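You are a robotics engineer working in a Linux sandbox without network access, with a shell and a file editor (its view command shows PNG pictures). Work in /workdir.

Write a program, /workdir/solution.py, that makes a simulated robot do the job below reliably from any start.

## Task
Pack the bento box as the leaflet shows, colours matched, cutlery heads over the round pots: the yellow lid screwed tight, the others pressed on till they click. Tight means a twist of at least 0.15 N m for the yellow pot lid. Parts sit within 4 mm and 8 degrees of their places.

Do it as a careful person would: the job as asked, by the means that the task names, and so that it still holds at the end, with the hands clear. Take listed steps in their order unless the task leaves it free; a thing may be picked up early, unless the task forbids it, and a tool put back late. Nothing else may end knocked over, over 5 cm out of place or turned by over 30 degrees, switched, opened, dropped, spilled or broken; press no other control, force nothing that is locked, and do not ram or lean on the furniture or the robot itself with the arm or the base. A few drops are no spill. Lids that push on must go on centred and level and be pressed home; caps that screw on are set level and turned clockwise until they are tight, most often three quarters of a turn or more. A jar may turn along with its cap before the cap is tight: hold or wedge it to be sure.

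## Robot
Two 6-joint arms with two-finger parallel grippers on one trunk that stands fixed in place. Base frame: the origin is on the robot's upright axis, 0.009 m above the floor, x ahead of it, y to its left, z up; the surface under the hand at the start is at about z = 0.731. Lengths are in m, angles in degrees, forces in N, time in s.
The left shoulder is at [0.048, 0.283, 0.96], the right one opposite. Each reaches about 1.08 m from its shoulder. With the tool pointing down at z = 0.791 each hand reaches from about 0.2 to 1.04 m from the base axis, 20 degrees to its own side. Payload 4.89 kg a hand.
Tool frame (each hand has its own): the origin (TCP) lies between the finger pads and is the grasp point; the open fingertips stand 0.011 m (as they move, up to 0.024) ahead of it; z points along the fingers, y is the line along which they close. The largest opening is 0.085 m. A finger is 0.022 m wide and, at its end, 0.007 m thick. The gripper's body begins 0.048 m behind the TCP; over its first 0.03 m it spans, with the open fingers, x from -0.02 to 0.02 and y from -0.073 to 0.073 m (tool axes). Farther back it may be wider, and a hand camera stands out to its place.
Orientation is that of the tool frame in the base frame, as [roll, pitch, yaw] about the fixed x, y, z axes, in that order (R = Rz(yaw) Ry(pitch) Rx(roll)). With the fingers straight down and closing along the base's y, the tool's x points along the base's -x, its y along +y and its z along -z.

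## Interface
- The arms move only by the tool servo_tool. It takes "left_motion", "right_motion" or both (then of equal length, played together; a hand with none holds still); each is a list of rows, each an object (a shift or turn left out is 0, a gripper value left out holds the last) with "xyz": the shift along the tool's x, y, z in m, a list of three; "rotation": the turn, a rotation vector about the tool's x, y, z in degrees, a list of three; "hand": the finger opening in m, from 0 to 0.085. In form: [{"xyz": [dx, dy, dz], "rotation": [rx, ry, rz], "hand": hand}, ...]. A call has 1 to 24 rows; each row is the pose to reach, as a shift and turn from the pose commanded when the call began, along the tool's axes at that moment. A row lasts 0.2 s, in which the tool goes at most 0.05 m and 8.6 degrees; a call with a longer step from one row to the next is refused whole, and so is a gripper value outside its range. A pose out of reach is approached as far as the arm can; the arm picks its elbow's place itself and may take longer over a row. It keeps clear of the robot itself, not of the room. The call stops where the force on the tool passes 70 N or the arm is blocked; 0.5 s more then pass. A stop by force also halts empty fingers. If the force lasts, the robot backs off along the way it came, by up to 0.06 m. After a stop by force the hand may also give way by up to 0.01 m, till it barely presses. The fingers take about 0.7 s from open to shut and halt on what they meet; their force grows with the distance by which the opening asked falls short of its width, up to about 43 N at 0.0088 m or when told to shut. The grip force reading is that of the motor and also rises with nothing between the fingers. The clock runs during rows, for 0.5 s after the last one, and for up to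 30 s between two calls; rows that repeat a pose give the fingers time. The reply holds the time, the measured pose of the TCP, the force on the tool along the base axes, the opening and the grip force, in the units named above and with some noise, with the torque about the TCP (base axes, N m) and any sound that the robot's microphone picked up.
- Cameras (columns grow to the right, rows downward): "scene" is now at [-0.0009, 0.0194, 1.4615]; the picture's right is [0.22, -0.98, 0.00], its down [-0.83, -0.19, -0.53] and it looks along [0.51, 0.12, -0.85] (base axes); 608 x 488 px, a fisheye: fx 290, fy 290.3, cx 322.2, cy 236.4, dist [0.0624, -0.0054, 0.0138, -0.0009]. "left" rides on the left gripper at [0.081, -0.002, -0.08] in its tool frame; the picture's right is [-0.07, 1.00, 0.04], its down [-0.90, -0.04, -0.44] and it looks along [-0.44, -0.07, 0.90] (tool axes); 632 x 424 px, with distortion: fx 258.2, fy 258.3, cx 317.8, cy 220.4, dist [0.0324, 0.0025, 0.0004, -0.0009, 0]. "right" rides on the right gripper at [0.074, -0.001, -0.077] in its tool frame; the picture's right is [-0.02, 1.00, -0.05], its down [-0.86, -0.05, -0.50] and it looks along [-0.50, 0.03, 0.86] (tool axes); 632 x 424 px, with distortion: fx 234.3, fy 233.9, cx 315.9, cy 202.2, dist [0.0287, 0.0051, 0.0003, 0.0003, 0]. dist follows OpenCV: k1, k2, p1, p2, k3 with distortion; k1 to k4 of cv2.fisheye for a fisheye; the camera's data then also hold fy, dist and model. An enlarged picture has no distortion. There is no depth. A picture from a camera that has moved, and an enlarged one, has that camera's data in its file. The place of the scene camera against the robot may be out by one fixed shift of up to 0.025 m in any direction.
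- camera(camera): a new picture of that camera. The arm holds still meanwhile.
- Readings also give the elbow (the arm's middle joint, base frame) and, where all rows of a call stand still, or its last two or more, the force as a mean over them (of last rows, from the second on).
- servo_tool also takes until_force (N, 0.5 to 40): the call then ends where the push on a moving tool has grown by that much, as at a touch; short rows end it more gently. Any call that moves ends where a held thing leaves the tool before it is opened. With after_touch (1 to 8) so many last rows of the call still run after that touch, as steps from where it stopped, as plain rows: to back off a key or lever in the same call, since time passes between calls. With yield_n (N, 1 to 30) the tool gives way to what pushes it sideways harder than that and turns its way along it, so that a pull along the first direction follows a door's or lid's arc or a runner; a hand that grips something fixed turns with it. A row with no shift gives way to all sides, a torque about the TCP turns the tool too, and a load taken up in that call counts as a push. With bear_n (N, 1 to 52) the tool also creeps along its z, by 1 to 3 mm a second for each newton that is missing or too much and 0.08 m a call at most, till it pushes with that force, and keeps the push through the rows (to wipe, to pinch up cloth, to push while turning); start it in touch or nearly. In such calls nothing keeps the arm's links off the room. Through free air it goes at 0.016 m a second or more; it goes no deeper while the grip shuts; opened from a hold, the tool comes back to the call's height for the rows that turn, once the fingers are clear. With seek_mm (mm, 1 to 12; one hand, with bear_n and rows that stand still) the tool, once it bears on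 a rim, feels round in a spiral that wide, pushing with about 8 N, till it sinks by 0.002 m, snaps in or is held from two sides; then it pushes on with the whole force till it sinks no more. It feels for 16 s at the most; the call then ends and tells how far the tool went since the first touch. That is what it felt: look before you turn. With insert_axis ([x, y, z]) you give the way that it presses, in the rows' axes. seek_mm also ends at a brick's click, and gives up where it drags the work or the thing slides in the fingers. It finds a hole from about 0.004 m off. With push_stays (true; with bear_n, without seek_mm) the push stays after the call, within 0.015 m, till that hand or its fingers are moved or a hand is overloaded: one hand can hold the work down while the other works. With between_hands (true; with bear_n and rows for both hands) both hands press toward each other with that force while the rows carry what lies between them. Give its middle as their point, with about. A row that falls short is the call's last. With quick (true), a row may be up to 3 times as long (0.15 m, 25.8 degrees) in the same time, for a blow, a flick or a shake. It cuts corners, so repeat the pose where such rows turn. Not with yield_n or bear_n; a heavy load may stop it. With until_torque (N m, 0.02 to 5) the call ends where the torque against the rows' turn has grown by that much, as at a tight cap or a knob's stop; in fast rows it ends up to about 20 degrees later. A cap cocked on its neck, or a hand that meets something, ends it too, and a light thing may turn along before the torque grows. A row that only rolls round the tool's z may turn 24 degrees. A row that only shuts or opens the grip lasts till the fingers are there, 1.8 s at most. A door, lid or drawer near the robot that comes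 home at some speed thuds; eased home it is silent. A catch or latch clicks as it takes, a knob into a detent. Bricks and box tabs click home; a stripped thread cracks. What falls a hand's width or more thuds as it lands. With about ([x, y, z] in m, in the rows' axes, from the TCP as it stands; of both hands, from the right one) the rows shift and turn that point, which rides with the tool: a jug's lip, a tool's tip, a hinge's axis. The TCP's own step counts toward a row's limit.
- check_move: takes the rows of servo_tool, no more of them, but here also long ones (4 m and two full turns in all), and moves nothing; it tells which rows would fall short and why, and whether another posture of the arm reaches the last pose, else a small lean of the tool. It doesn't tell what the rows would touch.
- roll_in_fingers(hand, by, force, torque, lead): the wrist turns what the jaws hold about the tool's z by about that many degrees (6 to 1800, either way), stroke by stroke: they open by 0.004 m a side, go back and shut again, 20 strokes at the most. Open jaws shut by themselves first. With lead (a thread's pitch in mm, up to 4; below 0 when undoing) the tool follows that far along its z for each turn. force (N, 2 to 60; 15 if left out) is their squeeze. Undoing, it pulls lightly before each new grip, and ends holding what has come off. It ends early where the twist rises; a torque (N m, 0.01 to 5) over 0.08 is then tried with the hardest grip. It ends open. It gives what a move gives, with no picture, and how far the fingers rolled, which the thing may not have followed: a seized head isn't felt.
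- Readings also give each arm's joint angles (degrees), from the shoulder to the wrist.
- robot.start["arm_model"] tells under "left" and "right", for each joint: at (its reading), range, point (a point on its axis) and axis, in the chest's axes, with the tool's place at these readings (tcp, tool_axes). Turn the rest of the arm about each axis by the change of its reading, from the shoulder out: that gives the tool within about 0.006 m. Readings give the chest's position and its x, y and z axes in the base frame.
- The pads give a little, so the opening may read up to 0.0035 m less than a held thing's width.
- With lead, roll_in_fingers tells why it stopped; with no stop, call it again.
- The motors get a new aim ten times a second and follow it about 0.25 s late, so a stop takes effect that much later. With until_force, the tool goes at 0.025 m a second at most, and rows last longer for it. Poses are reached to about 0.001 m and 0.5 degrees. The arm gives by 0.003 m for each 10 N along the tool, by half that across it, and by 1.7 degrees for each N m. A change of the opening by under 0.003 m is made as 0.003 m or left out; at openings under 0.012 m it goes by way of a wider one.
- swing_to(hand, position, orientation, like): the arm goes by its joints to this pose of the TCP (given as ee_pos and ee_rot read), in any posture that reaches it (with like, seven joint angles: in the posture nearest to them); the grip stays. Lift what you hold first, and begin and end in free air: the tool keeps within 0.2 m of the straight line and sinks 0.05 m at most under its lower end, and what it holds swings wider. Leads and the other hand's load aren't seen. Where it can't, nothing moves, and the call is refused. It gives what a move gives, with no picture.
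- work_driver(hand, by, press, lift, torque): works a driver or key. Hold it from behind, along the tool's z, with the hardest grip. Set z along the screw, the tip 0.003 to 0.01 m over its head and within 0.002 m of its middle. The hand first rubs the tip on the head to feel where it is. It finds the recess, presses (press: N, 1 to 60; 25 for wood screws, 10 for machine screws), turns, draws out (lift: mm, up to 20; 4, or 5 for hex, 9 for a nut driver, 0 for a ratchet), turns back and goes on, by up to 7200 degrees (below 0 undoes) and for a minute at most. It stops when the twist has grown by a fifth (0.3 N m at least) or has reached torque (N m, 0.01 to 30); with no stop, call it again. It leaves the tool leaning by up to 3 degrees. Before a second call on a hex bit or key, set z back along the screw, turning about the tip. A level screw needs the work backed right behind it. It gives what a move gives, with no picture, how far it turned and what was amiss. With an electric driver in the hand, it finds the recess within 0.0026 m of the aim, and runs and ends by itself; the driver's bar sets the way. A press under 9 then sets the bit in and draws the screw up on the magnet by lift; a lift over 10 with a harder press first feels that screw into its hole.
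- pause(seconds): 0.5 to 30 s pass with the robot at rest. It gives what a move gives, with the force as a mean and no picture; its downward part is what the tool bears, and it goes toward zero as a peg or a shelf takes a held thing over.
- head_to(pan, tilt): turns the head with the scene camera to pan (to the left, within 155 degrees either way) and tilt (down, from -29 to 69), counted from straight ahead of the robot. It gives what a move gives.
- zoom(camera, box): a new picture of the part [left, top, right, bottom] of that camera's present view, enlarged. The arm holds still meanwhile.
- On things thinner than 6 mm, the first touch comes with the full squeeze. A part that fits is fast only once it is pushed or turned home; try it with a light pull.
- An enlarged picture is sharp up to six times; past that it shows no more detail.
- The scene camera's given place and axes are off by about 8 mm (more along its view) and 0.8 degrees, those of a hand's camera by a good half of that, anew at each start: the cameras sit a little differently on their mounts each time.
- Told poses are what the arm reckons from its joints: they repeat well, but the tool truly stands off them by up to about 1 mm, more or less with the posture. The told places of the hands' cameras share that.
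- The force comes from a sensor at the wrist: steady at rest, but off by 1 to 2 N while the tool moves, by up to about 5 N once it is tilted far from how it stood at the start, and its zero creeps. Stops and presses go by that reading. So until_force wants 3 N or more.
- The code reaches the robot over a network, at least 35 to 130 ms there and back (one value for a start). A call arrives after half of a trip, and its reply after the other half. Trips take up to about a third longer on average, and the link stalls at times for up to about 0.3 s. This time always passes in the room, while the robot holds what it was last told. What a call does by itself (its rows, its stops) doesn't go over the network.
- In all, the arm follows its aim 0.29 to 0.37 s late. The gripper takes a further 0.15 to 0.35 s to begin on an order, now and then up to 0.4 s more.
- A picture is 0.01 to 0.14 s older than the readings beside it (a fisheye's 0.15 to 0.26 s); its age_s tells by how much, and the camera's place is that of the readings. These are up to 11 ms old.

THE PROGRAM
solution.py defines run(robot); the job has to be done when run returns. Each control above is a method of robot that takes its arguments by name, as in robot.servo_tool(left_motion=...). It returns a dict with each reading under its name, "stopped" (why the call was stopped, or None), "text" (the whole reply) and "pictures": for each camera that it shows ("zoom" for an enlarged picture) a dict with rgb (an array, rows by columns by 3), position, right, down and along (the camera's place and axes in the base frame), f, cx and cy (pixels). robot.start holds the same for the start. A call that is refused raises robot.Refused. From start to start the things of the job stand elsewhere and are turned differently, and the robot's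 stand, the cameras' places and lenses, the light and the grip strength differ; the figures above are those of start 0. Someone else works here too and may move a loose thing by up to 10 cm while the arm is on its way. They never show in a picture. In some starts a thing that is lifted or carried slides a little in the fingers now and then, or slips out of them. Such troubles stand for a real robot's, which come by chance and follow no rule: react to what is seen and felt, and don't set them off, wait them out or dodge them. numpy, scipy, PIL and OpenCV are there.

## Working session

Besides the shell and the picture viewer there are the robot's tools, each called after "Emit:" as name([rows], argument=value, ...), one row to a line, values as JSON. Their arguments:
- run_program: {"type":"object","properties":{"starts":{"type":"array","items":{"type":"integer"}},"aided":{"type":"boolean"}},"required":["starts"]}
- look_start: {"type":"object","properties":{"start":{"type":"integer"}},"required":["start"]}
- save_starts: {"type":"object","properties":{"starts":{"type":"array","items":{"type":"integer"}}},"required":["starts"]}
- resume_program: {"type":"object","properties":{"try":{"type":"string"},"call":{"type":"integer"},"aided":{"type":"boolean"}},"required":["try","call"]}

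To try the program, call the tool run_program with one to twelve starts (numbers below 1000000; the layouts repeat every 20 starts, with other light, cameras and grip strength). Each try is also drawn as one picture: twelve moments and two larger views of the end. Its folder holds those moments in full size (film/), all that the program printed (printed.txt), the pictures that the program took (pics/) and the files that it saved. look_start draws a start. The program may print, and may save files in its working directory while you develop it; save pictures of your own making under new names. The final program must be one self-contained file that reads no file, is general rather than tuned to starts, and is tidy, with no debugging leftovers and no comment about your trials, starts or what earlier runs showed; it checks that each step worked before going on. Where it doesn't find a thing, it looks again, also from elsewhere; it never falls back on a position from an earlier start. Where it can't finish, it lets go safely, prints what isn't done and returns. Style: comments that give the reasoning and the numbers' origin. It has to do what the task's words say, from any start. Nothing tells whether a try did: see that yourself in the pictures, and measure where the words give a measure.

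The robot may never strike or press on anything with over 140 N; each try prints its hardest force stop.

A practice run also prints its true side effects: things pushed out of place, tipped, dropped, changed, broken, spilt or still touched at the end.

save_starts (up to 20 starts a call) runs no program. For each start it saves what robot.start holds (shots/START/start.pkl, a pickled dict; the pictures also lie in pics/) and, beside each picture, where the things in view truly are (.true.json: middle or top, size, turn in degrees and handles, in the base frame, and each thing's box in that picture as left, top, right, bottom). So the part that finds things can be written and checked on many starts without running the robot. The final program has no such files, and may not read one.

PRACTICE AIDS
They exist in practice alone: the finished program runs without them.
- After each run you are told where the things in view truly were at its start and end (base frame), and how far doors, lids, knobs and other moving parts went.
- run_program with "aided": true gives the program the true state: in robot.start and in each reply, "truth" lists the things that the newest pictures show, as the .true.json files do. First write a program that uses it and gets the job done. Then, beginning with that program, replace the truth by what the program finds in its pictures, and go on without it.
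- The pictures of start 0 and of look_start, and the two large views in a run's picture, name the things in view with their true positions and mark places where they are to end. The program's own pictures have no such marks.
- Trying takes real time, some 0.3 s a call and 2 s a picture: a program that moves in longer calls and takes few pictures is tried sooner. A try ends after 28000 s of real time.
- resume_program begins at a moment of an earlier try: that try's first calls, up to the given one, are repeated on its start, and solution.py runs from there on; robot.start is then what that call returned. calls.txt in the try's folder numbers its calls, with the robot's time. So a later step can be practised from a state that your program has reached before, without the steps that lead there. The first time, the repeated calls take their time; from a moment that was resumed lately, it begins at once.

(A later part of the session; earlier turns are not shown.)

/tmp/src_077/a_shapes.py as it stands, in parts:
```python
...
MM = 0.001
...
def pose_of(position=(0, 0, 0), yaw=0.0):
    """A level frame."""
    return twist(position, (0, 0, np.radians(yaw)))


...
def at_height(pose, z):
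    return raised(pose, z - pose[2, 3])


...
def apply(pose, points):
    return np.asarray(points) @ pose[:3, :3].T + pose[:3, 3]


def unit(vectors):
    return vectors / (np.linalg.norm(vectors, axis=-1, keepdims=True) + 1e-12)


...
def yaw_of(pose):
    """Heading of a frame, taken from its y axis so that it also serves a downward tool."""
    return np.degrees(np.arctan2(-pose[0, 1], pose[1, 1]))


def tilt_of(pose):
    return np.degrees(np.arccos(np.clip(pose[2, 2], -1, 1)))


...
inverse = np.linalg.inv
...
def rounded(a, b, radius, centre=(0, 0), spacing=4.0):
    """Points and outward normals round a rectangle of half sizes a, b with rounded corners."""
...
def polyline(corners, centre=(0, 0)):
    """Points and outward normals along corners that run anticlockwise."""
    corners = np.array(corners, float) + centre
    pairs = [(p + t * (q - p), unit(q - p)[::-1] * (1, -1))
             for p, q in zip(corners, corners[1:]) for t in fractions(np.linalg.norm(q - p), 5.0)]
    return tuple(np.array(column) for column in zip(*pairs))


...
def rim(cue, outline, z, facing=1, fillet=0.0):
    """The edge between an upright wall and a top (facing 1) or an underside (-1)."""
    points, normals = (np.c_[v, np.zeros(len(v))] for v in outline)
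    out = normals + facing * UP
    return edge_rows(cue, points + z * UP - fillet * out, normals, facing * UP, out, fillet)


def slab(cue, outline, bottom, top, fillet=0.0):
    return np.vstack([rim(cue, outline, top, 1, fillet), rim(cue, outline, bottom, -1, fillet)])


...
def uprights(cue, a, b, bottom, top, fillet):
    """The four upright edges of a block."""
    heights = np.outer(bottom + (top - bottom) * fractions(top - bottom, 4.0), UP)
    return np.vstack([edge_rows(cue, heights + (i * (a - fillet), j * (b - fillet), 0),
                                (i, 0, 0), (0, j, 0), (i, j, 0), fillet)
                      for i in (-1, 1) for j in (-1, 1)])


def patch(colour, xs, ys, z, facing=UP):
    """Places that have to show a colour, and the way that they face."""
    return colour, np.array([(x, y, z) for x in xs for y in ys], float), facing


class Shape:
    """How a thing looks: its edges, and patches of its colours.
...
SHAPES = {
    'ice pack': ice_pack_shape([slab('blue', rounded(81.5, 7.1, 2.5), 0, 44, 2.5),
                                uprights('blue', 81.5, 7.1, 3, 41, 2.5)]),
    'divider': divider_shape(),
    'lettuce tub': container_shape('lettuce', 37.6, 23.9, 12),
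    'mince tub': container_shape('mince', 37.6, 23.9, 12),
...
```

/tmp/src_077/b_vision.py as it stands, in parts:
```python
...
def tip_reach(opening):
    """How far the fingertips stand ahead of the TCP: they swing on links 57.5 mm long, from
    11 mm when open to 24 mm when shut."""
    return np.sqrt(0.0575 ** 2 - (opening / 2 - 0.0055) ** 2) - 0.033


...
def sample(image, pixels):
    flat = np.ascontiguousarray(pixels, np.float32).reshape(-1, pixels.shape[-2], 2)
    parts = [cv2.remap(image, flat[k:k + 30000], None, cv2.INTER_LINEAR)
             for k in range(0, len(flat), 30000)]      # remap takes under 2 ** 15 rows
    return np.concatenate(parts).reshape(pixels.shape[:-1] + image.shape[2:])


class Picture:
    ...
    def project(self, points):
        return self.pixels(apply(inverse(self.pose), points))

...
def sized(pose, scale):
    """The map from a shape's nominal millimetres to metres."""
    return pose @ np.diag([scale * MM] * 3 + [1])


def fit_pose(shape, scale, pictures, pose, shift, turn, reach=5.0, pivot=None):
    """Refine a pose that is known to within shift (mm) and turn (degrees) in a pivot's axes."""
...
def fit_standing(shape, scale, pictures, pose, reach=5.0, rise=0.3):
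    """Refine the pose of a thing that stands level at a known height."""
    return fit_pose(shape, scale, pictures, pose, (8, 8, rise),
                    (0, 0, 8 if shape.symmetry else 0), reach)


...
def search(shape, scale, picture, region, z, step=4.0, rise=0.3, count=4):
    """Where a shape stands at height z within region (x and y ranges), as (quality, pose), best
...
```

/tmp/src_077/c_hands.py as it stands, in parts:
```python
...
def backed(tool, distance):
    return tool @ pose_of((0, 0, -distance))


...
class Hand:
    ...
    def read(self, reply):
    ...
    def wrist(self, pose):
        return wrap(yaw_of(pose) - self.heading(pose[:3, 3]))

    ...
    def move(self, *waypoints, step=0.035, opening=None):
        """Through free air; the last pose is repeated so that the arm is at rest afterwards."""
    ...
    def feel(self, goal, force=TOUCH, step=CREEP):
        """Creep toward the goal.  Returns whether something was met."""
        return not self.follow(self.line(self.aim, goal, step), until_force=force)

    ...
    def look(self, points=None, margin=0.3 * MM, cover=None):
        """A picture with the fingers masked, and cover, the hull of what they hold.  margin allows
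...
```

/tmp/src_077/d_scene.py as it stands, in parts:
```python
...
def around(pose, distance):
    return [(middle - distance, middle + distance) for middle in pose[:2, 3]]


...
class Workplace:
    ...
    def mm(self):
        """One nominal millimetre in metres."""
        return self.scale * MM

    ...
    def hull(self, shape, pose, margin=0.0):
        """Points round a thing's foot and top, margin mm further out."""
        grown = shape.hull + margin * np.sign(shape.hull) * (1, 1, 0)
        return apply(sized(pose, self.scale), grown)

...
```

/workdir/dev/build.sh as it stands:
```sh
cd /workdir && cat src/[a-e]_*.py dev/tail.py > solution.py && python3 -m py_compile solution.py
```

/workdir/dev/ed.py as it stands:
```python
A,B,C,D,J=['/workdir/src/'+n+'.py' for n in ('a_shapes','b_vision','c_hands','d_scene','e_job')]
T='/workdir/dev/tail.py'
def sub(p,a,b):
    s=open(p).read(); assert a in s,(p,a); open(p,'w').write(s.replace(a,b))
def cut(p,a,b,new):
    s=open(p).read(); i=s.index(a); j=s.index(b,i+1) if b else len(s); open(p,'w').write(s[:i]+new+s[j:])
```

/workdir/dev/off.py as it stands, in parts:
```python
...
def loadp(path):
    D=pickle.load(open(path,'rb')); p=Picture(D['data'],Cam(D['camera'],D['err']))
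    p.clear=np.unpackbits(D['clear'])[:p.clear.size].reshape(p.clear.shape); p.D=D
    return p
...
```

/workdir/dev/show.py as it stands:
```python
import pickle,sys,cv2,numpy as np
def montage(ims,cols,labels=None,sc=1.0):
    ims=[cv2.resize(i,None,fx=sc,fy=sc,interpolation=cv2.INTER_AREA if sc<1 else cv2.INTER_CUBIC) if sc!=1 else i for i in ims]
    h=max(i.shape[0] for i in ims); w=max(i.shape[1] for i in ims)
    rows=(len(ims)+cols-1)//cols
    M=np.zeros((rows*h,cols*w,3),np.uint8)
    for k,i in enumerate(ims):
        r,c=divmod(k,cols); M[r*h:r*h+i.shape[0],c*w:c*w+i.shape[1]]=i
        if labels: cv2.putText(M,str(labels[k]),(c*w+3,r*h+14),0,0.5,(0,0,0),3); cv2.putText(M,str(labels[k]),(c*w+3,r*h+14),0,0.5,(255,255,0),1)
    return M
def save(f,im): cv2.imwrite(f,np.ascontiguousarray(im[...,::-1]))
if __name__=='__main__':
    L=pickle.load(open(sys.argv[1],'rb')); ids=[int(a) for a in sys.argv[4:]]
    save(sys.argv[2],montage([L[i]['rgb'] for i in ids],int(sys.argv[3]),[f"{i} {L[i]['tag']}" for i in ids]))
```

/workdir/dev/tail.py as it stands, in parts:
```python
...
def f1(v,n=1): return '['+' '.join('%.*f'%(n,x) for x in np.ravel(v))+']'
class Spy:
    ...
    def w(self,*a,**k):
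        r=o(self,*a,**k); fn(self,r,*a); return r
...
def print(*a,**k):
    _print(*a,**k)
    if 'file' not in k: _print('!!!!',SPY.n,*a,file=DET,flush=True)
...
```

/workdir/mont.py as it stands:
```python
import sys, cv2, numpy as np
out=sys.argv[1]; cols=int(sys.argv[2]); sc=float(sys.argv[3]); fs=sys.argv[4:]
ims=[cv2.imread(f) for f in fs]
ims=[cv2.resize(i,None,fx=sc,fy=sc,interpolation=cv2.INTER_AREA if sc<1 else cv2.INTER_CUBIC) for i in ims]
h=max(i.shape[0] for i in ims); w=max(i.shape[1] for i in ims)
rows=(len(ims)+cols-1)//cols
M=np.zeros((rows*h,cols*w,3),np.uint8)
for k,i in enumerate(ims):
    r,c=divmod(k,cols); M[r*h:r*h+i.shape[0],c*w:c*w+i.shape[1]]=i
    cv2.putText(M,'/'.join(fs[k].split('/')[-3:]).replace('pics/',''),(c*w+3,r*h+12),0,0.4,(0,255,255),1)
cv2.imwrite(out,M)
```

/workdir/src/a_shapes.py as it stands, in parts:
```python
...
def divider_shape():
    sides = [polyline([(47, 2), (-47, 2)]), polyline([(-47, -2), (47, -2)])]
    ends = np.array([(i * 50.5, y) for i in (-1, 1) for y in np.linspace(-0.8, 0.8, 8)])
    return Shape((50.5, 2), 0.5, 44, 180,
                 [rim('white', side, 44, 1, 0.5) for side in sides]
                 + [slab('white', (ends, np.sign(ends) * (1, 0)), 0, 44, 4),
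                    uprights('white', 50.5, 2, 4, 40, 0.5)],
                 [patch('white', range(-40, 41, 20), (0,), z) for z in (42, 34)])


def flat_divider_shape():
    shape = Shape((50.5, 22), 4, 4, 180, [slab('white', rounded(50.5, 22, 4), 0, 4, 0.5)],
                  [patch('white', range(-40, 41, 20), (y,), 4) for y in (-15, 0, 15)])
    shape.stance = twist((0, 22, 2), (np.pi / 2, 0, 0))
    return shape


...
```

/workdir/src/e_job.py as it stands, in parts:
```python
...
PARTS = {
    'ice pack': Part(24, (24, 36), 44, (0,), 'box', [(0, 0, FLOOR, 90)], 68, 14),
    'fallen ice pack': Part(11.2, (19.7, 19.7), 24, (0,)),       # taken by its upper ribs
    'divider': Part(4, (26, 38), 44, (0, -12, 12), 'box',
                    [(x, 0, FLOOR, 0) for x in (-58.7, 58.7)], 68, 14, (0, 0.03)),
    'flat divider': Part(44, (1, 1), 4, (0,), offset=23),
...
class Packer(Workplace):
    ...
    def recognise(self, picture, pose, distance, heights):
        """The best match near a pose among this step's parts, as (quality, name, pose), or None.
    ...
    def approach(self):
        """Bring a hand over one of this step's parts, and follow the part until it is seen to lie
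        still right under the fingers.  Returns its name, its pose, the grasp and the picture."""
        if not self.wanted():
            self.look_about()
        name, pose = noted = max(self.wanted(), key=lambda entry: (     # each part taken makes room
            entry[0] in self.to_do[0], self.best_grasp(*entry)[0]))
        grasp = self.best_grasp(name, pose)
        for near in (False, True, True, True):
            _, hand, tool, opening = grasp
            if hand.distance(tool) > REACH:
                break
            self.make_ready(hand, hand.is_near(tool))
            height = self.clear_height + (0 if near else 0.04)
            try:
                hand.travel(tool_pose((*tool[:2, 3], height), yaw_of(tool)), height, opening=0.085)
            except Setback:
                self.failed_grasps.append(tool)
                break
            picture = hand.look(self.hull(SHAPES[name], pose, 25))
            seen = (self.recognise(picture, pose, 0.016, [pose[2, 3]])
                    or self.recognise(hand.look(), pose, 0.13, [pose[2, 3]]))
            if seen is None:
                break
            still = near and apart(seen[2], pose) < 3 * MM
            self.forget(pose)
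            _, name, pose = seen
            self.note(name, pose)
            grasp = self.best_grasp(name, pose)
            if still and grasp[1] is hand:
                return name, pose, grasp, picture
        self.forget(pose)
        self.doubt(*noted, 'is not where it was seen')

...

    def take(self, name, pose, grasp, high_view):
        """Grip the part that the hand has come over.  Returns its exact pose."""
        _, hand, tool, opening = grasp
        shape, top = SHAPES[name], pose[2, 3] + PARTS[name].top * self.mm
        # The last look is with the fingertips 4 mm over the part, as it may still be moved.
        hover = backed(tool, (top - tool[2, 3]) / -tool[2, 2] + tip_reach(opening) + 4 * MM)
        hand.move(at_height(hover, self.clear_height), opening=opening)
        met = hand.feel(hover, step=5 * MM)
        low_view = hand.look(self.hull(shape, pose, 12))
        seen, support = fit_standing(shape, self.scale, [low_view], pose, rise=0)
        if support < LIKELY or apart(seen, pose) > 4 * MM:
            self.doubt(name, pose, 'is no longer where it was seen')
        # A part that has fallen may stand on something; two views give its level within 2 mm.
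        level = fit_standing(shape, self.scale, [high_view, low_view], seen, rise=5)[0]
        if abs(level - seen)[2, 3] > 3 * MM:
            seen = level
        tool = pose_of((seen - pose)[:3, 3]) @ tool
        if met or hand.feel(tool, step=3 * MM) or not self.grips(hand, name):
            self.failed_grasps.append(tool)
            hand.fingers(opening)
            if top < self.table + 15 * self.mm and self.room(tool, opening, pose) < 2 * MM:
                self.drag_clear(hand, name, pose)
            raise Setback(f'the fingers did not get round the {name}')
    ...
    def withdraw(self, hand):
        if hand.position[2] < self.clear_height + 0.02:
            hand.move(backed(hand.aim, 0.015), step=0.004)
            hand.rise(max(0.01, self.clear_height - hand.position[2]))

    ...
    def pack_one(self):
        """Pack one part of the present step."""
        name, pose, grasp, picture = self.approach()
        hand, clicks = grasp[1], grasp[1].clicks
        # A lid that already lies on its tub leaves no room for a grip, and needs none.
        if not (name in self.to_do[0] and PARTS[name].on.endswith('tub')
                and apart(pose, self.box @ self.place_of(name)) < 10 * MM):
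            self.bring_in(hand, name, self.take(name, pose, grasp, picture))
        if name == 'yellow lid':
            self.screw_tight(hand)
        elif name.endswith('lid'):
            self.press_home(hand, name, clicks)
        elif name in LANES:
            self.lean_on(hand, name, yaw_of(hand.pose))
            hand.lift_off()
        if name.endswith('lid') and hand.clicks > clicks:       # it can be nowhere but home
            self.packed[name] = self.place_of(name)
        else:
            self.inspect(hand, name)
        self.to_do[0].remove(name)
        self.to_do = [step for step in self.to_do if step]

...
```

```bash
cd /workdir && python3 mont.py /tmp/m.png 2 1.0 runs/077_start239/dbg/{084,087,160,163}.jpg; head -c 1500 runs/077_start239/printed.txt; ls runs/077_start239
```

```text
the divider does not go in; trying again
the divider is not where it was seen; trying again
the divider is not where it was seen; trying again
the divider is not where it was seen; trying again
the divider does not go in; trying again
the divider does not go in; trying again
the divider does not go in; trying again
the divider does not go in; trying again
the divider does not go in; trying again
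the divider is not where it was seen; trying again
the divider is no longer where it was seen; trying again
the divider is not where it was seen; trying again
gave up: the divider is not where it was seen
left: [['divider'], ['lettuce tub', 'mince tub', 'salsa pot', 'dressing pot'], ['green lid', 'brown lid', 'red lid', 'yellow lid'], ['cutlery rest'], ['spoon', 'fork'], ['box lid']] calls 663 cpu 405
calls.txt
dbg
detail.txt
film
film.png
pics
printed.txt
solution.py
state
```

View /tmp/m.png

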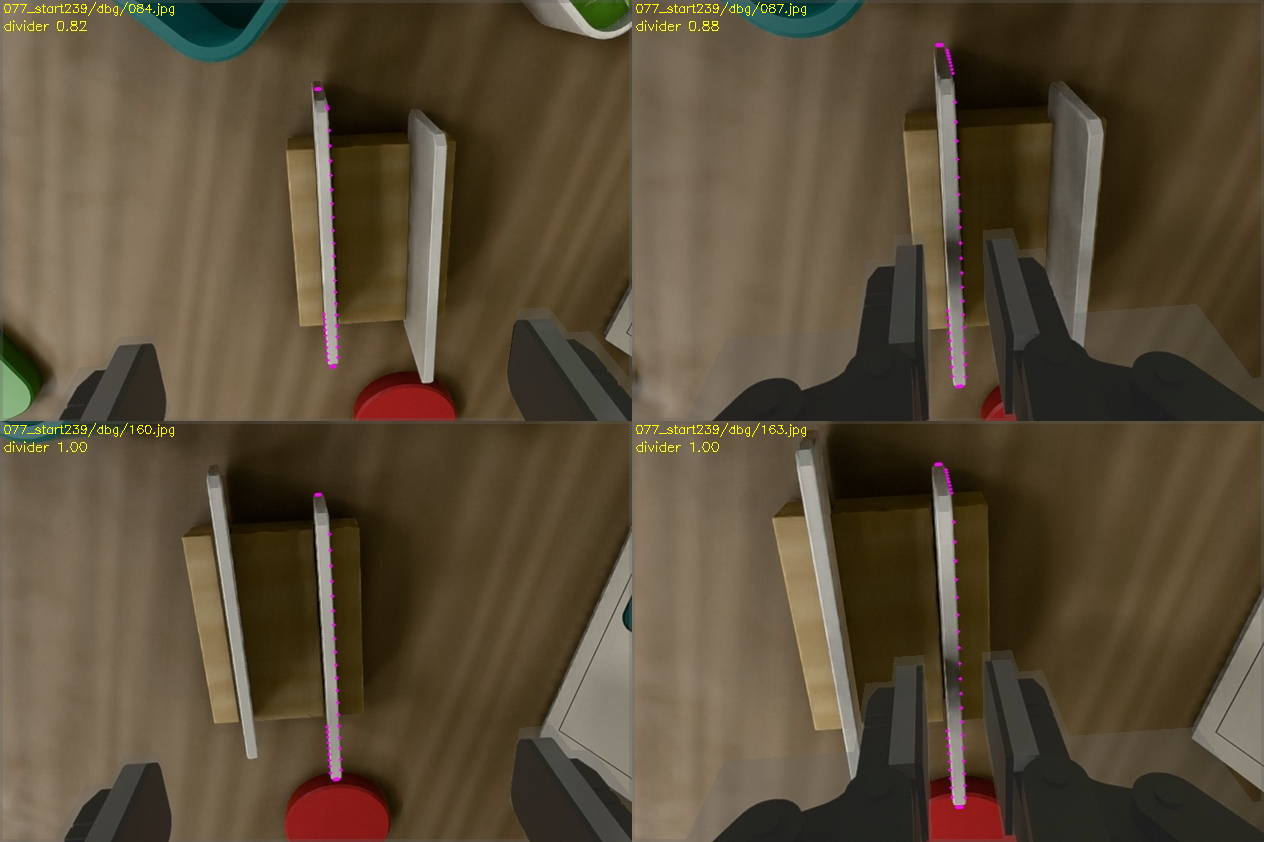

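```bash
cd /workdir && grep -E 'fit held' runs/077_start239/detail.txt | cut -c1-120 | sed -n 9,16p; python3 mont.py /tmp/m.png 3 0.8 runs/077_start239/dbg/{093,094,170,185,187,237}.jpg; cat dev/lev2.py
```

```text
    94 fit held divider 0.76 d [1.3 0.2 -0.1] [-0.1 -0.0 -0.2] at [493.5 -48.4 832.0] -117.1
    94 fit held divider 0.95 d [0.2 -0.1 -15.0] [0.1 -0.0 0.1] at [493.8 -47.3 817.1] -116.8
    94 fit held divider 0.95 d [0.2 -0.1 -10.3] [0.1 -0.0 0.1] at [493.8 -47.2 816.8] -116.8
    94 fit held divider 0.91 d [0.2 -0.2 -5.6] [0.1 -0.0 0.1] at [493.8 -47.2 816.5] -116.8
    94 fit held divider 0.61 d [0.1 -0.2 -0.9] [0.1 -0.0 0.1] at [493.8 -47.1 816.2] -116.8
    94 fit held divider 0.96 d [3.3 0.3 2.4] [0.0 -0.5 -0.0] at [492.8 -50.2 830.5] -116.9
    94 fit held divider 0.63 d [-3.4 -0.0 -2.0] [-0.0 0.2 -0.1] at [498.2 -38.7 826.1] -117.0
    94 fit held divider 0.96 d [-2.6 0.4 3.0] [0.0 -0.4 -0.0] at [492.7 -50.3 831.1] -116.9
exec(open('/workdir/dev/off.py').read())
import re,os
from multiprocessing import Pool
cv2.setNumThreads(1)
def job(d):
    try: L=open(d+'/detail.txt').read()
    except Exception: return []
    out=[]
    for m in re.finditer(r' (\d+) fit take ([a-z ]+) (\S+) d .*? at \[(.*?)\] (\S+)\n +(\d+) fit take',L):
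        try: lo,hi=(loadp(f'{d}/dbg/{int(m[k]):03d}.pkl') for k in (1,6))
        except Exception: continue
        s=lo.D['fits'][0][1]; seen=lo.D['fits'][0][2]; r=[]
        for reach in (5.0,3.0):
            lv,su=fit_standing(SHAPES[m[2]],s,[hi,lo],seen,reach,5); r+=[1000*(lv-seen)[2,3],su]
        out.append((d[14:],m[1],m[2],r))
    return out
R=sum(Pool(2).map(job,sorted(glob.glob('/workdir/runs/0[5-9]*_start*'))),[])
print(len(R))
for r in R:
    if max(abs(r[3][0]),abs(r[3][2]))>2.9: print(*r[:3],f1(r[3],2))
```

View /tmp/m.png

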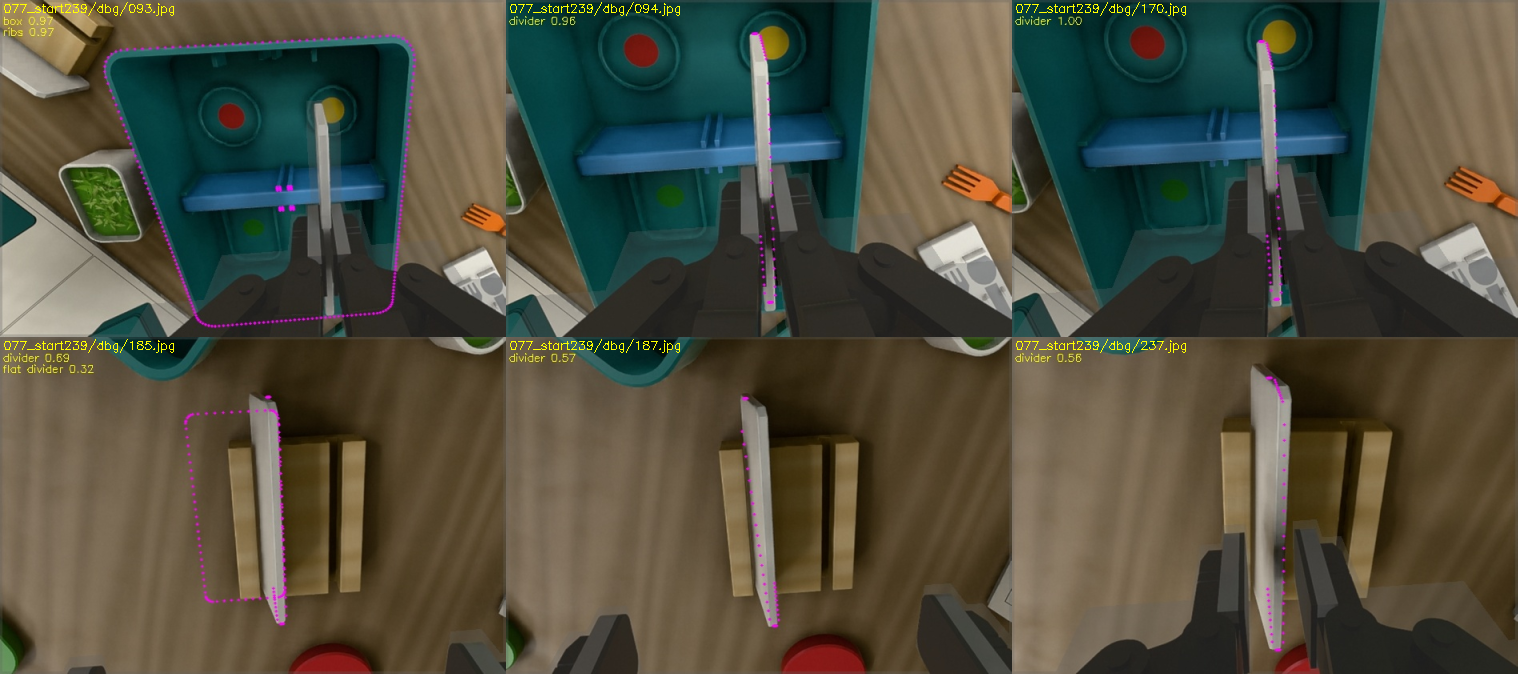

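```bash
cd /workdir && cat > dev/x_side.py <<'E'
name,pose,grasp,picture=w.approach()
_,hand,tool,opening=grasp
shape=SHAPES[name]; top=pose[2,3]+PARTS[name].top*w.mm
hover=backed(tool,(top-tool[2,3])/-tool[2,2]+tip_reach(opening)+4*MM)
base=hand.aim; views={0:picture}
for a in (30,60,90,-30,-60,-90):
    t=base@pose_of(yaw=a)
    if abs(hand.wrist(base)-a)>168: continue
    hand.move(t); views[a]=hand.look(w.hull(shape,pose,12))
hand.move(at_height(hover,w.clear_height),opening=opening)
hand.feel(hover,step=5*MM)
low=hand.look(w.hull(shape,pose,12))
for a,v in views.items():
    out=[]
    for dz in (-5.5,0,5.5):
        p0=w.recognise(picture,pose,0.016,[pose[2,3]+dz*MM])[2]
        seen,su=fit_standing(shape,w.scale,[low],p0,rise=0)
        lv,s2=fit_standing(shape,w.scale,[v,low],seen,rise=5)
        out.append('%s %.2f'%(f1(1000*(inverse(pose)@lv)[:3,3]),s2))
    print(a,*out)
w.withdraw(hand)
E
echo '{"state":"/workdir/runs/077_start239/state/80.pkl","exec":"/workdir/dev/x_side.py"}' > dev/cfg.json
```

```text
(no output)
```

Emit:
resume_program(try="077_start239", call=80)

```text
start 239: the program ran to its end; ended at 231 s after 21 calls; force stops 0; side effects: none; picture: runs/079_start239/film.png
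truly, at the start (base frame, m): bento box middle [0.533, -0.032, 0.774], turned -116.0 degrees; ice pack middle [0.37, -0.041, 0.76], turned 7.0 degrees; divider middle [0.601, -0.225, 0.765], turned 105.0 degrees; divider middle [0.641, -0.227, 0.765], turned 105.0 degrees; lettuce tub middle [0.671, -0.099, 0.757], turned -119.0 degrees; mince tub middle [0.384, -0.485, 0.757], turned 168.0 degrees; salsa pot middle [0.43, -0.588, 0.757], turned 99.0 degrees; dressing pot middle [0.833, -0.335, 0.757], turned -148.0 degrees; travel fork middle [0.351, 0.167, 0.742], turned -57.0 degrees; travel spoon middle [0.328, 0.404, 0.742], turned 95.0 degrees; cutlery rest middle [0.408, 0.275, 0.745], turned -85.0 degrees; green tub lid middle [0.444, -0.356, 0.743], turned -140.0 degrees; brown tub lid middle [0.389, -0.223, 0.743], turned 94.0 degrees; red pot lid middle [0.67, -0.335, 0.743], turned -152.0 degrees; yellow pot lid middle [0.665, -0.444, 0.743], turned -54.0 degrees; bento lid middle [0.62, 0.329, 0.756], turned 111.0 degrees
truly, at the end (base frame, m): bento box middle [0.534, -0.032, 0.774], turned -116.0 degrees; ice pack middle [0.534, -0.032, 0.764], turned 64.0 degrees; divider middle [0.601, -0.225, 0.765], turned 105.0 degrees; divider middle [0.641, -0.227, 0.765], turned 105.0 degrees; lettuce tub middle [0.671, -0.099, 0.757], turned -119.0 degrees; mince tub middle [0.384, -0.485, 0.757], turned 168.0 degrees; salsa pot middle [0.43, -0.588, 0.757], turned 99.0 degrees; dressing pot middle [0.833, -0.335, 0.757], turned -148.0 degrees; travel fork middle [0.351, 0.167, 0.742], turned -57.0 degrees; travel spoon middle [0.328, 0.404, 0.742], turned 95.0 degrees; cutlery rest middle [0.408, 0.275, 0.745], turned -85.0 degrees; green tub lid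 middle [0.444, -0.356, 0.743], turned -140.0 degrees; brown tub lid middle [0.389, -0.223, 0.743], turned 94.0 degrees; red pot lid middle [0.67, -0.335, 0.743], turned -152.0 degrees; yellow pot lid middle [0.665, -0.444, 0.743], turned -54.0 degrees; bento lid middle [0.62, 0.329, 0.756], turned 111.0 degrees
0 [-1.4 -0.1 -1.5] 0.86 [-1.3 -0.1 -1.5] 0.86 [-1.3 -0.1 -1.5] 0.87
30 [-1.9 0.2 -2.3] 0.74 [-1.9 0.2 -2.3] 0.76 [-1.8 0.1 -2.2] 0.76
60 [-0.8 -0.1 -0.7] 0.85 [-0.9 -0.1 -0.7] 0.84 [7.9 0.2 6.8] 0.53
-30 [-1.3 -0.2 -1.1] 0.86 [-1.3 -0.2 -1.0] 0.86 [-1.3 -0.2 -1.0] 0.86
-60 [-1.0 -0.3 0.2] 0.80 [-1.0 -0.3 0.2] 0.80 [-1.0 -0.3 0.2] 0.80
-90 [-1.2 -0.3 0.5] 0.80 [-1.2 -0.3 0.5] 0.80 [-1.2 -0.3 0.5] 0.80
left: [['divider', 'divider'], ['lettuce tub', 'mince tub', 'salsa pot', 'dressing pot'], ['green lid', 'brown lid', 'red lid', 'yellow lid'], ['cutlery rest'], ['spoon', 'fork'], ['box lid']] calls 101 cpu 5
```

```bash
cd /workdir && ls runs/079_start239/dbg/*.jpg | tr '\n' ' '; python3 mont.py /tmp/m.png 3 0.8 $(ls runs/079_start239/dbg/*.jpg | tail -6)
```

```text
runs/079_start239/dbg/083.jpg runs/079_start239/dbg/085.jpg runs/079_start239/dbg/087.jpg runs/079_start239/dbg/089.jpg runs/079_start239/dbg/091.jpg runs/079_start239/dbg/093.jpg runs/079_start239/dbg/095.jpg runs/079_start239/dbg/098.jpg 
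```

View /tmp/m.png

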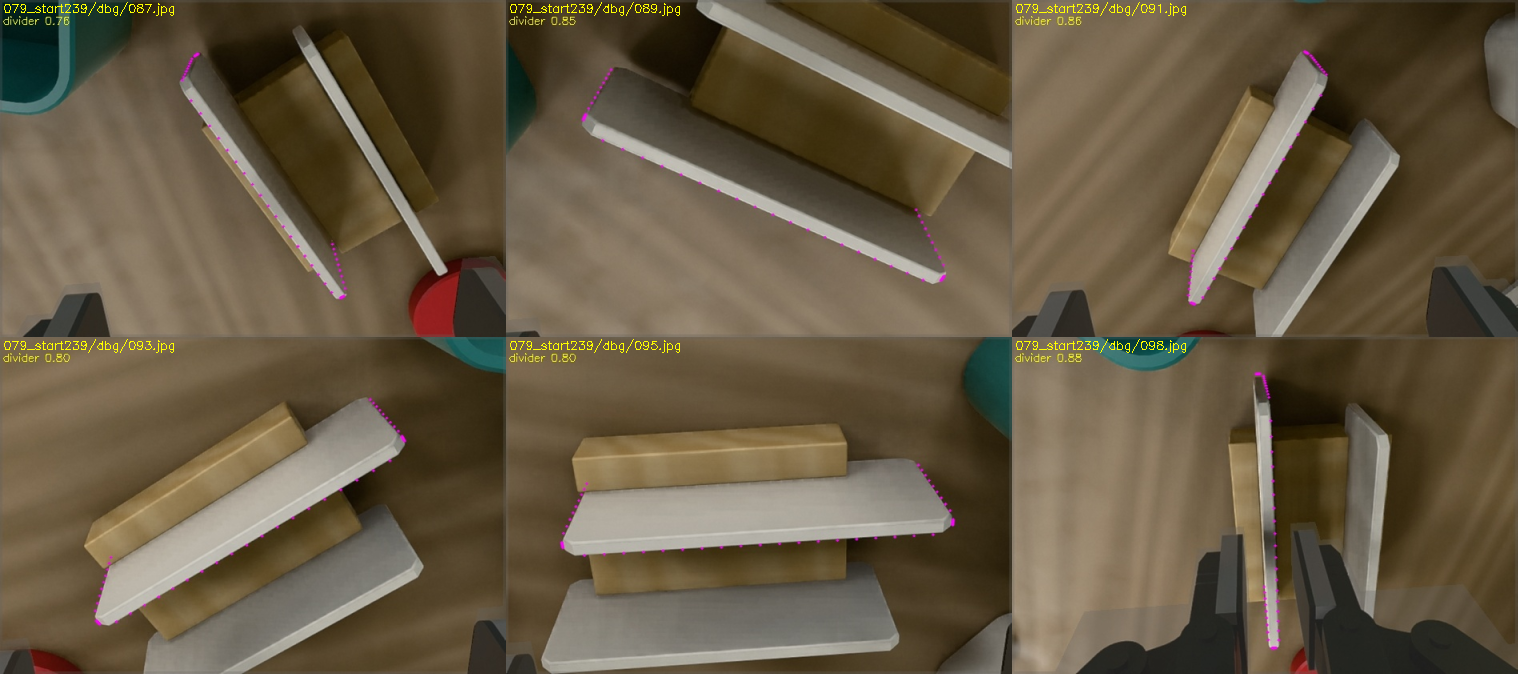

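```bash
cd /workdir && cat > /tmp/t2.py <<'E'
exec(open('/workdir/dev/off.py').read())
P={n:loadp('/workdir/runs/079_start239/dbg/%03d.pkl'%n) for n in (85,87,89,91,93,95,98)}
s=P[98].D['fits'][0][1]
fits=[f for f in P[98].D['fits']]
pose=fits[2][2]; print(f1(pose[:3,3]*1000),yaw_of(pose),s)
pose,su=fit_pose(SHAPES['divider'],s,list(P.values()),pose,(3,3,3),(3,0.1,3),2.0); print(f1(pose[:3,3]*1000),yaw_of(pose),tilt_of(pose),su)
ims=[]
for n in (89,93,95):
    p=P[n]; eye=apply(inverse(sized(pose,s)),p.pose[:3,3]); y=2*np.sign(eye[1])
    X,Z=np.meshgrid(np.arange(-56,56,0.1),np.arange(50,-4,-0.1))
    im=(sample(p.rgb,p.project(apply(sized(pose,s),np.dstack([X,np.full(X.shape,y),Z]))))*255).astype(np.uint8).copy()
    for x in (-50.5,50.5): im[::6,int(round((x+56)*10))]=(255,0,255)
    for z in (0,44): im[int(round((50-z)*10)),::6]=(255,0,255)
    ims.append(np.hstack([im[:,:250],im[:,-250:]]))
save('/tmp/m.png',montage(ims,3))
E
OMP_NUM_THREADS=1 python3 /tmp/t2.py
```

```text
[600.5 -224.4 743.4] 105.24827141920997 1.0071271352445812
[601.1 -225.7 743.5] 105.09489268299136 0.05459202143570254 0.802380036114976
```

View /tmp/m.png

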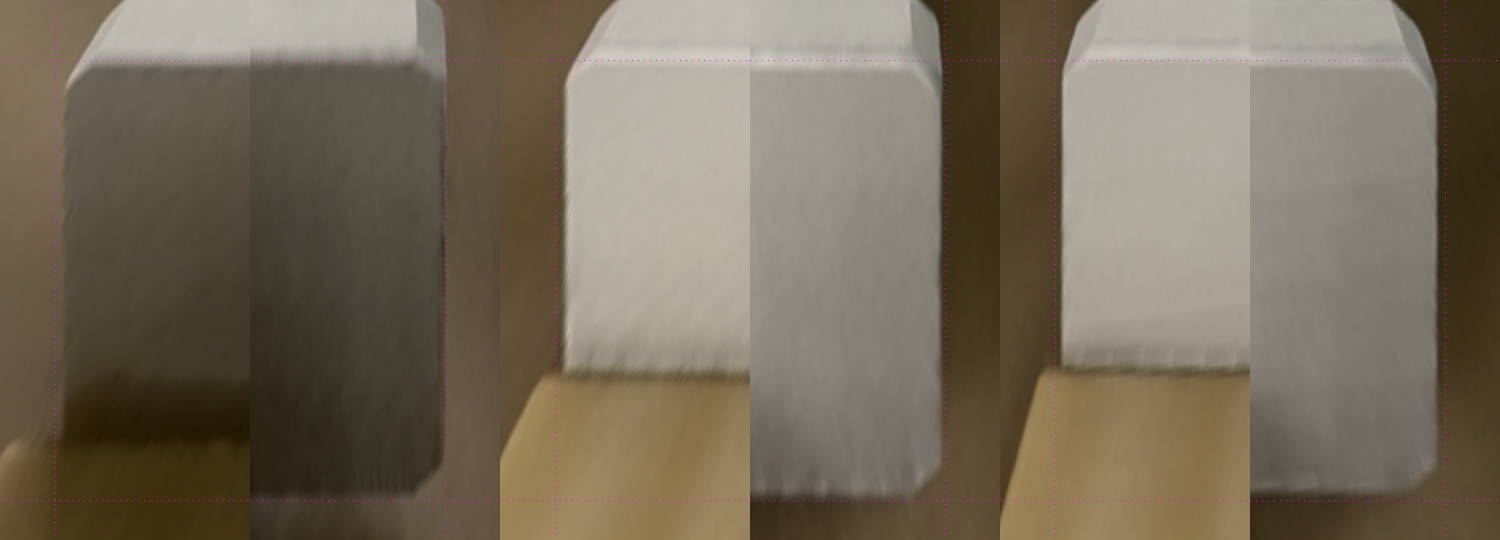

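```bash
cd /workdir && cat > /tmp/t3.py <<'E'
exec(open('/workdir/dev/off.py').read())
import re,os
from multiprocessing import Pool
cv2.setNumThreads(1)
def dshape(a,f):
    sides = [polyline([(47, 2), (-47, 2)]), polyline([(-47, -2), (47, -2)])]
    ends = np.array([(i * a, y) for i in (-1, 1) for y in np.linspace(-0.8, 0.8, 8)])
    return Shape((a, 2), 0.5, 44, 180,
                 [rim('white', side, 44, 1, 0.5) for side in sides]
                 + [slab('white', (ends, np.sign(ends) * (1, 0)), 0, 44, f),
                    uprights('white', a, 2, 4, 40, 0.5)],
                 [patch('white', range(-40, 41, 20), (0,), z) for z in (42, 34)])
V=[(50.5,4),(50.2,4),(50,3.5),(49.8,4),(49.8,3),(49.5,3)]
SH=[dshape(*v) for v in V]
def job(d):
    try: L=open(d+'/detail.txt').read()
    except Exception: return []
    out=[]
    for m in re.finditer(r' (\d+) fit take divider (\S+) d .*? at \[(.*?)\] (\S+)\n +(\d+) fit take',L):
        try: lo,hi=(loadp(f'{d}/dbg/{int(m[k]):03d}.pkl') for k in (1,5))
        except Exception: continue
        s=lo.D['fits'][0][1]; seen=lo.D['fits'][0][2]; r=[]
        for sh in SH:
            p1,s1=fit_standing(sh,s,[lo],seen,5,0)
            lv,su=fit_standing(sh,s,[hi,lo],p1,5,5); r+=[s1,1000*(lv-seen)[2,3],su]
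        out.append((d[14:],m[1],r))
    return out[:2]
R=sum(Pool(2).map(job,sorted(glob.glob('/workdir/runs/0[67]*_start*'))),[])
A=np.array([r[2] for r in R]); print(len(R))
ok=abs(A[:,1])<3
for k,v in enumerate(V): print(v,'s1 %.3f dz %.2f+-%.2f s2 %.3f'%(A[ok,3*k].mean(),np.median(A[ok,3*k+1]),A[ok,3*k+1].std(),A[ok,3*k+2].mean()))
E
OMP_NUM_THREADS=1 python3 /tmp/t3.py
```

```text
97
(50.5, 4) s1 0.888 dz -1.07+-0.45 s2 0.992
(50.2, 4) s1 0.972 dz -0.40+-0.44 s2 0.992
(50, 3.5) s1 0.971 dz -0.39+-0.45 s2 0.991
(49.8, 4) s1 0.981 dz 0.48+-0.46 s2 0.984
(49.8, 3) s1 0.970 dz -0.36+-0.45 s2 0.990
(49.5, 3) s1 0.986 dz 0.30+-0.46 s2 0.985
```

```bash
cd /workdir && python3 - <<'E'
exec(open('/workdir/dev/ed.py').read())
sub(A,"ends = np.array([(i * 50.5, y)","ends = np.array([(i * 49.8, y)")
sub(A,"return Shape((50.5, 2), 0.5","return Shape((49.8, 2), 0.5")
sub(A,"0, 44, 4),\n                    uprights('white', 50.5, 2,","0, 44, 3.5),\n                    uprights('white', 49.8, 2,")
sub(A,"Shape((50.5, 22), 4, 4, 180, [slab('white', rounded(50.5, 22, 4), 0, 4, 0.5)]","Shape((49.8, 22), 4, 4, 180, [slab('white', rounded(49.8, 22, 4), 0, 4, 0.5)]")
E
cat > /tmp/t2.py <<'E'
exec(open('/workdir/dev/off.py').read())
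P={n:loadp('/workdir/runs/079_start239/dbg/%03d.pkl'%n) for n in (85,87,89,91,93,95,98)}
s=P[98].D['fits'][0][1]; sh=SHAPES['divider']
pose=P[98].D['fits'][2][2]
pose,su=fit_pose(sh,s,list(P.values()),pose,(3,3,3),(0,0,3),2.0); print(f1(pose[:3,3]*1000),yaw_of(pose),su)
for reach in (5,8):
  for n in (85,87,89,91,93,95):
    out=[]
    for dz in (-10,-5.5,0,5.5,10):
        p0=search(sh,s,P[85],around(pose,0.016),pose[2,3]+dz*MM)[0][1]
        seen,s1=fit_standing(sh,s,[P[98]],p0,rise=0)
        lv,s2=fit_standing(sh,s,[P[n],P[98]],seen,reach,5)
        out.append('%s %.2f'%(f1(1000*(inverse(pose)@lv)[[0,2],3]),s2))
    print(reach,n,*out)
E
OMP_NUM_THREADS=1 python3 /tmp/t2.py
```

```text
[600.9 -225.5 743.3] 105.15620269824379 0.8099375388532015
5 85 [-12.8 -12.1] 0.73 [-8.5 -8.2] 0.76 [0.3 -0.3] 0.87 [0.4 -0.2] 0.87 [0.4 -0.2] 0.87
5 87 [-12.9 -12.2] 0.48 [-0.5 -0.9] 0.88 [-0.5 -0.9] 0.88 [-0.4 -0.6] 0.88 [-0.4 -0.6] 0.87
5 89 [-12.8 -12.2] 0.48 [0.1 -0.6] 0.77 [0.1 -0.6] 0.77 [9.6 8.0] 0.52 [11.9 10.0] 0.51
5 91 [-12.8 -12.1] 0.46 [-1.0 -1.2] 0.88 [-1.0 -1.2] 0.86 [0.2 -0.6] 0.75 [0.1 -0.5] 0.74
5 93 [-11.4 -10.8] 0.44 [0.1 0.2] 0.80 [0.1 0.2] 0.80 [0.1 0.2] 0.80 [0.1 0.2] 0.80
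5 95 [-12.9 -12.2] 0.44 [-0.3 0.6] 0.79 [-0.3 0.6] 0.79 [-0.3 0.6] 0.79 [-0.0 0.4] 0.67
8 85 [-8.5 -8.2] 0.76 [-8.5 -8.2] 0.76 [-8.5 -8.2] 0.76 [0.3 -0.3] 0.87 [0.3 -0.3] 0.86
8 87 [-12.8 -12.2] 0.48 [-0.5 -0.9] 0.86 [-0.5 -0.8] 0.88 [-0.4 -0.6] 0.87 [-0.4 -0.6] 0.88
8 89 [-12.8 -12.2] 0.48 [0.2 -0.6] 0.76 [0.1 -0.6] 0.77 [0.1 -0.6] 0.77 [11.9 10.0] 0.51
8 91 [-1.0 -1.2] 0.88 [-1.0 -1.2] 0.88 [-1.0 -1.2] 0.88 [-1.0 -1.1] 0.86 [-1.0 -1.1] 0.86
8 93 [-12.8 -12.2] 0.44 [0.1 0.2] 0.80 [0.1 0.2] 0.80 [0.1 0.2] 0.80 [0.1 0.3] 0.80
8 95 [-12.9 -12.2] 0.44 [-0.3 0.6] 0.79 [-0.3 0.6] 0.79 [-0.3 0.6] 0.79 [-0.3 0.6] 0.79
```

```bash
cd /workdir && python3 - <<'E'
s=open('/tmp/t2.py').read()
s=s.replace("for reach in (5,8):","for reach in (5,):").replace("lv,s2=fit_standing(sh,s,[P[n],P[98]],seen,reach,5)","u=unit(seen[:3,3]-P[98].pose[:3,3]); lv,s2=max((fit_standing(sh,s,[P[n],P[98]],pose_of(k*MM*u)@seen,reach,5) for k in (0,-9,9)),key=lambda e:e[1])")
open('/tmp/t2.py','w').write(s)
E
OMP_NUM_THREADS=1 python3 /tmp/t2.py
```

```text
[600.9 -225.5 743.3] 105.15620269824379 0.8099375388532015
5 85 [-8.5 -8.2] 0.76 [-0.4 -0.9] 0.86 [0.3 -0.3] 0.87 [0.4 -0.2] 0.87 [0.4 -0.2] 0.87
5 87 [-0.5 -0.9] 0.88 [-0.5 -0.9] 0.88 [-0.5 -0.9] 0.88 [-0.5 -0.7] 0.88 [-0.5 -0.7] 0.88
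5 89 [-9.4 -0.1] 0.50 [0.1 -0.6] 0.77 [0.1 -0.6] 0.77 [0.1 -0.6] 0.77 [11.2 -0.7] 0.56
5 91 [-1.0 -1.2] 0.88 [-1.0 -1.2] 0.88 [-1.0 -1.2] 0.86 [-1.0 -1.2] 0.88 [-0.9 -1.1] 0.85
5 93 [-12.9 -12.2] 0.44 [0.1 0.2] 0.80 [0.1 0.2] 0.81 [0.1 0.2] 0.81 [0.1 0.2] 0.81
5 95 [-12.9 -12.2] 0.44 [-0.3 0.6] 0.79 [-0.3 0.6] 0.79 [-0.3 0.6] 0.79 [-0.3 0.6] 0.79
```

```bash
cd /workdir && grep -h '== lower divider True' runs/0[5-7]*/detail.txt | awk '{gsub(/\]/,"",$8); printf "%d\n", $8}' | sort -n | uniq -c | tr '\n' ';'; echo; grep -h '== lower ice pack True' runs/0[5-7]*/detail.txt | awk '{gsub(/\]/,"",$9); printf "%d\n", $9}' | sort -n | uniq -c | tr '\n' ';'; echo; grep -B3 -A0 -E '== lower divider True off \[\S+ \S+ -([4-9]|1[0-9])\.' runs/0[5-7]*/detail.txt | grep '== lower' | cut -c1-120
python3 - <<'E'
exec(open('/workdir/dev/ed.py').read())
sub(J,"Returns its name, its pose, the grasp and the picture.","Returns its name, its pose and the grasp.")
sub(J,"""            picture = hand.look(self.hull(SHAPES[name], pose, 25))
            seen = (self.recognise(picture, pose, 0.016, [pose[2, 3]])
""","""            close_up = hand.look(self.hull(SHAPES[name], pose, 25))
            seen = (self.recognise(close_up, pose, 0.016, [pose[2, 3]])
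""")
sub(J,"return name, pose, grasp, picture","return name, pose, grasp")
sub(J,"def take(self, name, pose, grasp, high_view):","def take(self, name, pose, grasp):")
sub(J,"""        # The last look is with the fingertips""","""        hand.move(hand.aim @ pose_of(yaw=np.copysign(60, hand.wrist(hand.aim))))
        side_view = hand.look(self.hull(shape, pose, 12))
        # The last look is with the fingertips""")
sub(J,"""        # A part that has fallen may stand on something; two views give its level within 2 mm.
        level = fit_standing(shape, self.scale, [high_view, low_view], seen, rise=5)[0]
""","""        # A part may stand higher or lower than was thought, and so elsewhere on the line of sight.
        # The view from the side tells its level to within 2 mm.
        sight = unit(seen[:3, 3] - low_view.pose[:3, 3])
        fits = [fit_standing(shape, self.scale, [side_view, low_view],
                             pose_of(depth * MM * sight) @ seen, rise=5) for depth in (0, -9, 9)]
        level = max(fits, key=lambda entry: entry[1])[0]
""")
sub(J,"name, pose, grasp, picture = self.approach()","name, pose, grasp = self.approach()")
sub(J,"self.take(name, pose, grasp, picture)","self.take(name, pose, grasp)")
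E
awk 'length>100' src/*.py; grep -l 'picture=w.approach\|w.take(' dev/*.py; cat dev/x_n.py; sh dev/build.sh; echo '{"state":"/workdir/runs/077_start239/state/183.pkl","exec":"/workdir/dev/x_n.py"}' > dev/cfg.json
```

```text
      2 -13;      1 -12;      1 -2;      3 -1;     91 0;      3 1;      1 2;      2 3;
     42 0;      1 1;      1 2;      4 3;
runs/077_start239/detail.txt:== lower divider True off [-0.1 -0.1 -13.1] [-0.1 -0.3 -0.1]
runs/077_start239/detail.txt:== lower divider True off [-0.1 0.6 -13.5] [-0.0 0.1 -0.0]
runs/077_start239/detail.txt:== lower divider True off [0.5 0.6 -12.9] [0.0 -0.0 -0.0]
dev/x3.py
dev/x_d.py
dev/x_f.py
dev/x_side.py
w.to_do=w.to_do[:1]+[[]]*0
import builtins
full=[list(s) for s in STEPS]
k=[i for i,s in enumerate(STEPS) if w.to_do[0][0] in s][0]
w.to_do=[CFG.get('only') or w.to_do[0]]+full[k+1:]
if CFG.get('forget'): w.loose=[]
n=len(w.to_do); tries=0
while len(w.to_do)==n and tries<8:
    tries+=1
    try: w.pack_one()
    except Setback as e:
        print(e)
        for h in w.hands: w.withdraw(h)
```

Emit:
resume_program(try="077_start239", call=183)

```text
start 239: the program ran to its end; ended at 454 s after 32 calls; force stops 0; side effects: none; picture: runs/080_start239/film.png
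truly, at the start (base frame, m): bento box middle [0.533, -0.032, 0.774], turned -116.0 degrees; ice pack middle [0.37, -0.041, 0.76], turned 7.0 degrees; divider middle [0.601, -0.225, 0.765], turned 105.0 degrees; divider middle [0.641, -0.227, 0.765], turned 105.0 degrees; lettuce tub middle [0.671, -0.099, 0.757], turned -119.0 degrees; mince tub middle [0.384, -0.485, 0.757], turned 168.0 degrees; salsa pot middle [0.43, -0.588, 0.757], turned 99.0 degrees; dressing pot middle [0.833, -0.335, 0.757], turned -148.0 degrees; travel fork middle [0.351, 0.167, 0.742], turned -57.0 degrees; travel spoon middle [0.328, 0.404, 0.742], turned 95.0 degrees; cutlery rest middle [0.408, 0.275, 0.745], turned -85.0 degrees; green tub lid middle [0.444, -0.356, 0.743], turned -140.0 degrees; brown tub lid middle [0.389, -0.223, 0.743], turned 94.0 degrees; red pot lid middle [0.67, -0.335, 0.743], turned -152.0 degrees; yellow pot lid middle [0.665, -0.444, 0.743], turned -54.0 degrees; bento lid middle [0.62, 0.329, 0.756], turned 111.0 degrees
truly, at the end (base frame, m): bento box middle [0.531, -0.037, 0.774], turned -117.0 degrees; ice pack middle [0.532, -0.036, 0.764], turned 63.0 degrees; divider middle [0.558, 0.016, 0.764], turned -116.0 degrees; divider middle [0.505, -0.09, 0.764], turned -117.0 degrees; lettuce tub middle [0.671, -0.099, 0.757], turned -119.0 degrees; mince tub middle [0.384, -0.485, 0.757], turned 168.0 degrees; salsa pot middle [0.43, -0.588, 0.757], turned 99.0 degrees; dressing pot middle [0.833, -0.335, 0.757], turned -148.0 degrees; travel fork middle [0.351, 0.167, 0.742], turned -57.0 degrees; travel spoon middle [0.328, 0.404, 0.742], turned 95.0 degrees; cutlery rest middle [0.408, 0.275, 0.745], turned -85.0 degrees; green tub lid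 middle [0.444, -0.356, 0.743], turned -140.0 degrees; brown tub lid middle [0.389, -0.223, 0.743], turned 94.0 degrees; red pot lid middle [0.67, -0.335, 0.743], turned -152.0 degrees; yellow pot lid middle [0.665, -0.444, 0.743], turned -54.0 degrees; bento lid middle [0.62, 0.329, 0.756], turned 111.0 degrees
left: [['lettuce tub', 'mince tub', 'salsa pot', 'dressing pot'], ['green lid', 'brown lid', 'red lid', 'yellow lid'], ['cutlery rest'], ['spoon', 'fork'], ['box lid']] calls 215 cpu 1
```

```bash
cd /workdir && grep -E '^(==|!!!!|scale)|fit (take|inspect)|search divider' runs/080_start239/detail.txt | cut -c1-130 | sed -n 1,60p
```

```text
    186 search divider [0.72 0.72 0.53 0.49 0.29 0.27] [608.0 -226.7 738.9] 105.2
    188 search divider [0.66 0.62 0.53 0.45 0.39 0.34] [608.3 -227.8 738.3] 105.2
== approach divider [608.3 -227.8 739.0] 105.2 merit 8.3 room 15.4
    193 fit take divider 0.57 d [0.3 0.6 0.0] [0.0 0.0 -0.1] at [607.7 -227.6 739.0] 105.1
    190 fit take divider 0.54 d [3.6 0.5 4.6] [0.0 0.0 0.1] at [606.3 -224.3 743.6] 105.2
    190 fit take divider 0.54 d [-0.5 0.3 -3.4] [0.0 0.0 0.1] at [606.3 -224.3 743.6] 105.2
    190 fit take divider 0.45 d [1.3 0.1 5.5] [0.0 0.0 0.0] at [608.5 -230.3 736.5] 105.2
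== held divider seen [0.0 -0.4 4.3] tilt 0.2
== lower divider True off [0.0 -0.3 3.1] [0.0 -0.2 -0.4]
    214 fit inspect divider 0.75 d [-0.7 -0.4 0.0] [0.0 0.0 0.4] at [558.3 16.3 741.9] -116.5
==== state 214 left [['lettuce tub', 'mince tub', 'salsa pot', 'dressing pot']] cpu 1
!!!! 215 left: [['lettuce tub', 'mince tub', 'salsa pot', 'dressing pot'], ['green lid', 'brown lid', 'red lid', 'yellow lid'], ['
```

```bash
cd /workdir && python3 - <<'E'
exec(open('/workdir/dev/ed.py').read())
sub(J,"for x in (-58.7, 58.7)], 68, 14, (0, 0.03))","for x in (-58.7, 58.7)], 68, 10, (0, 0.03))")
E
sh dev/build.sh; rm -rf /tmp/src_081; cp -r src /tmp/src_081
```

```text
(no output)
```

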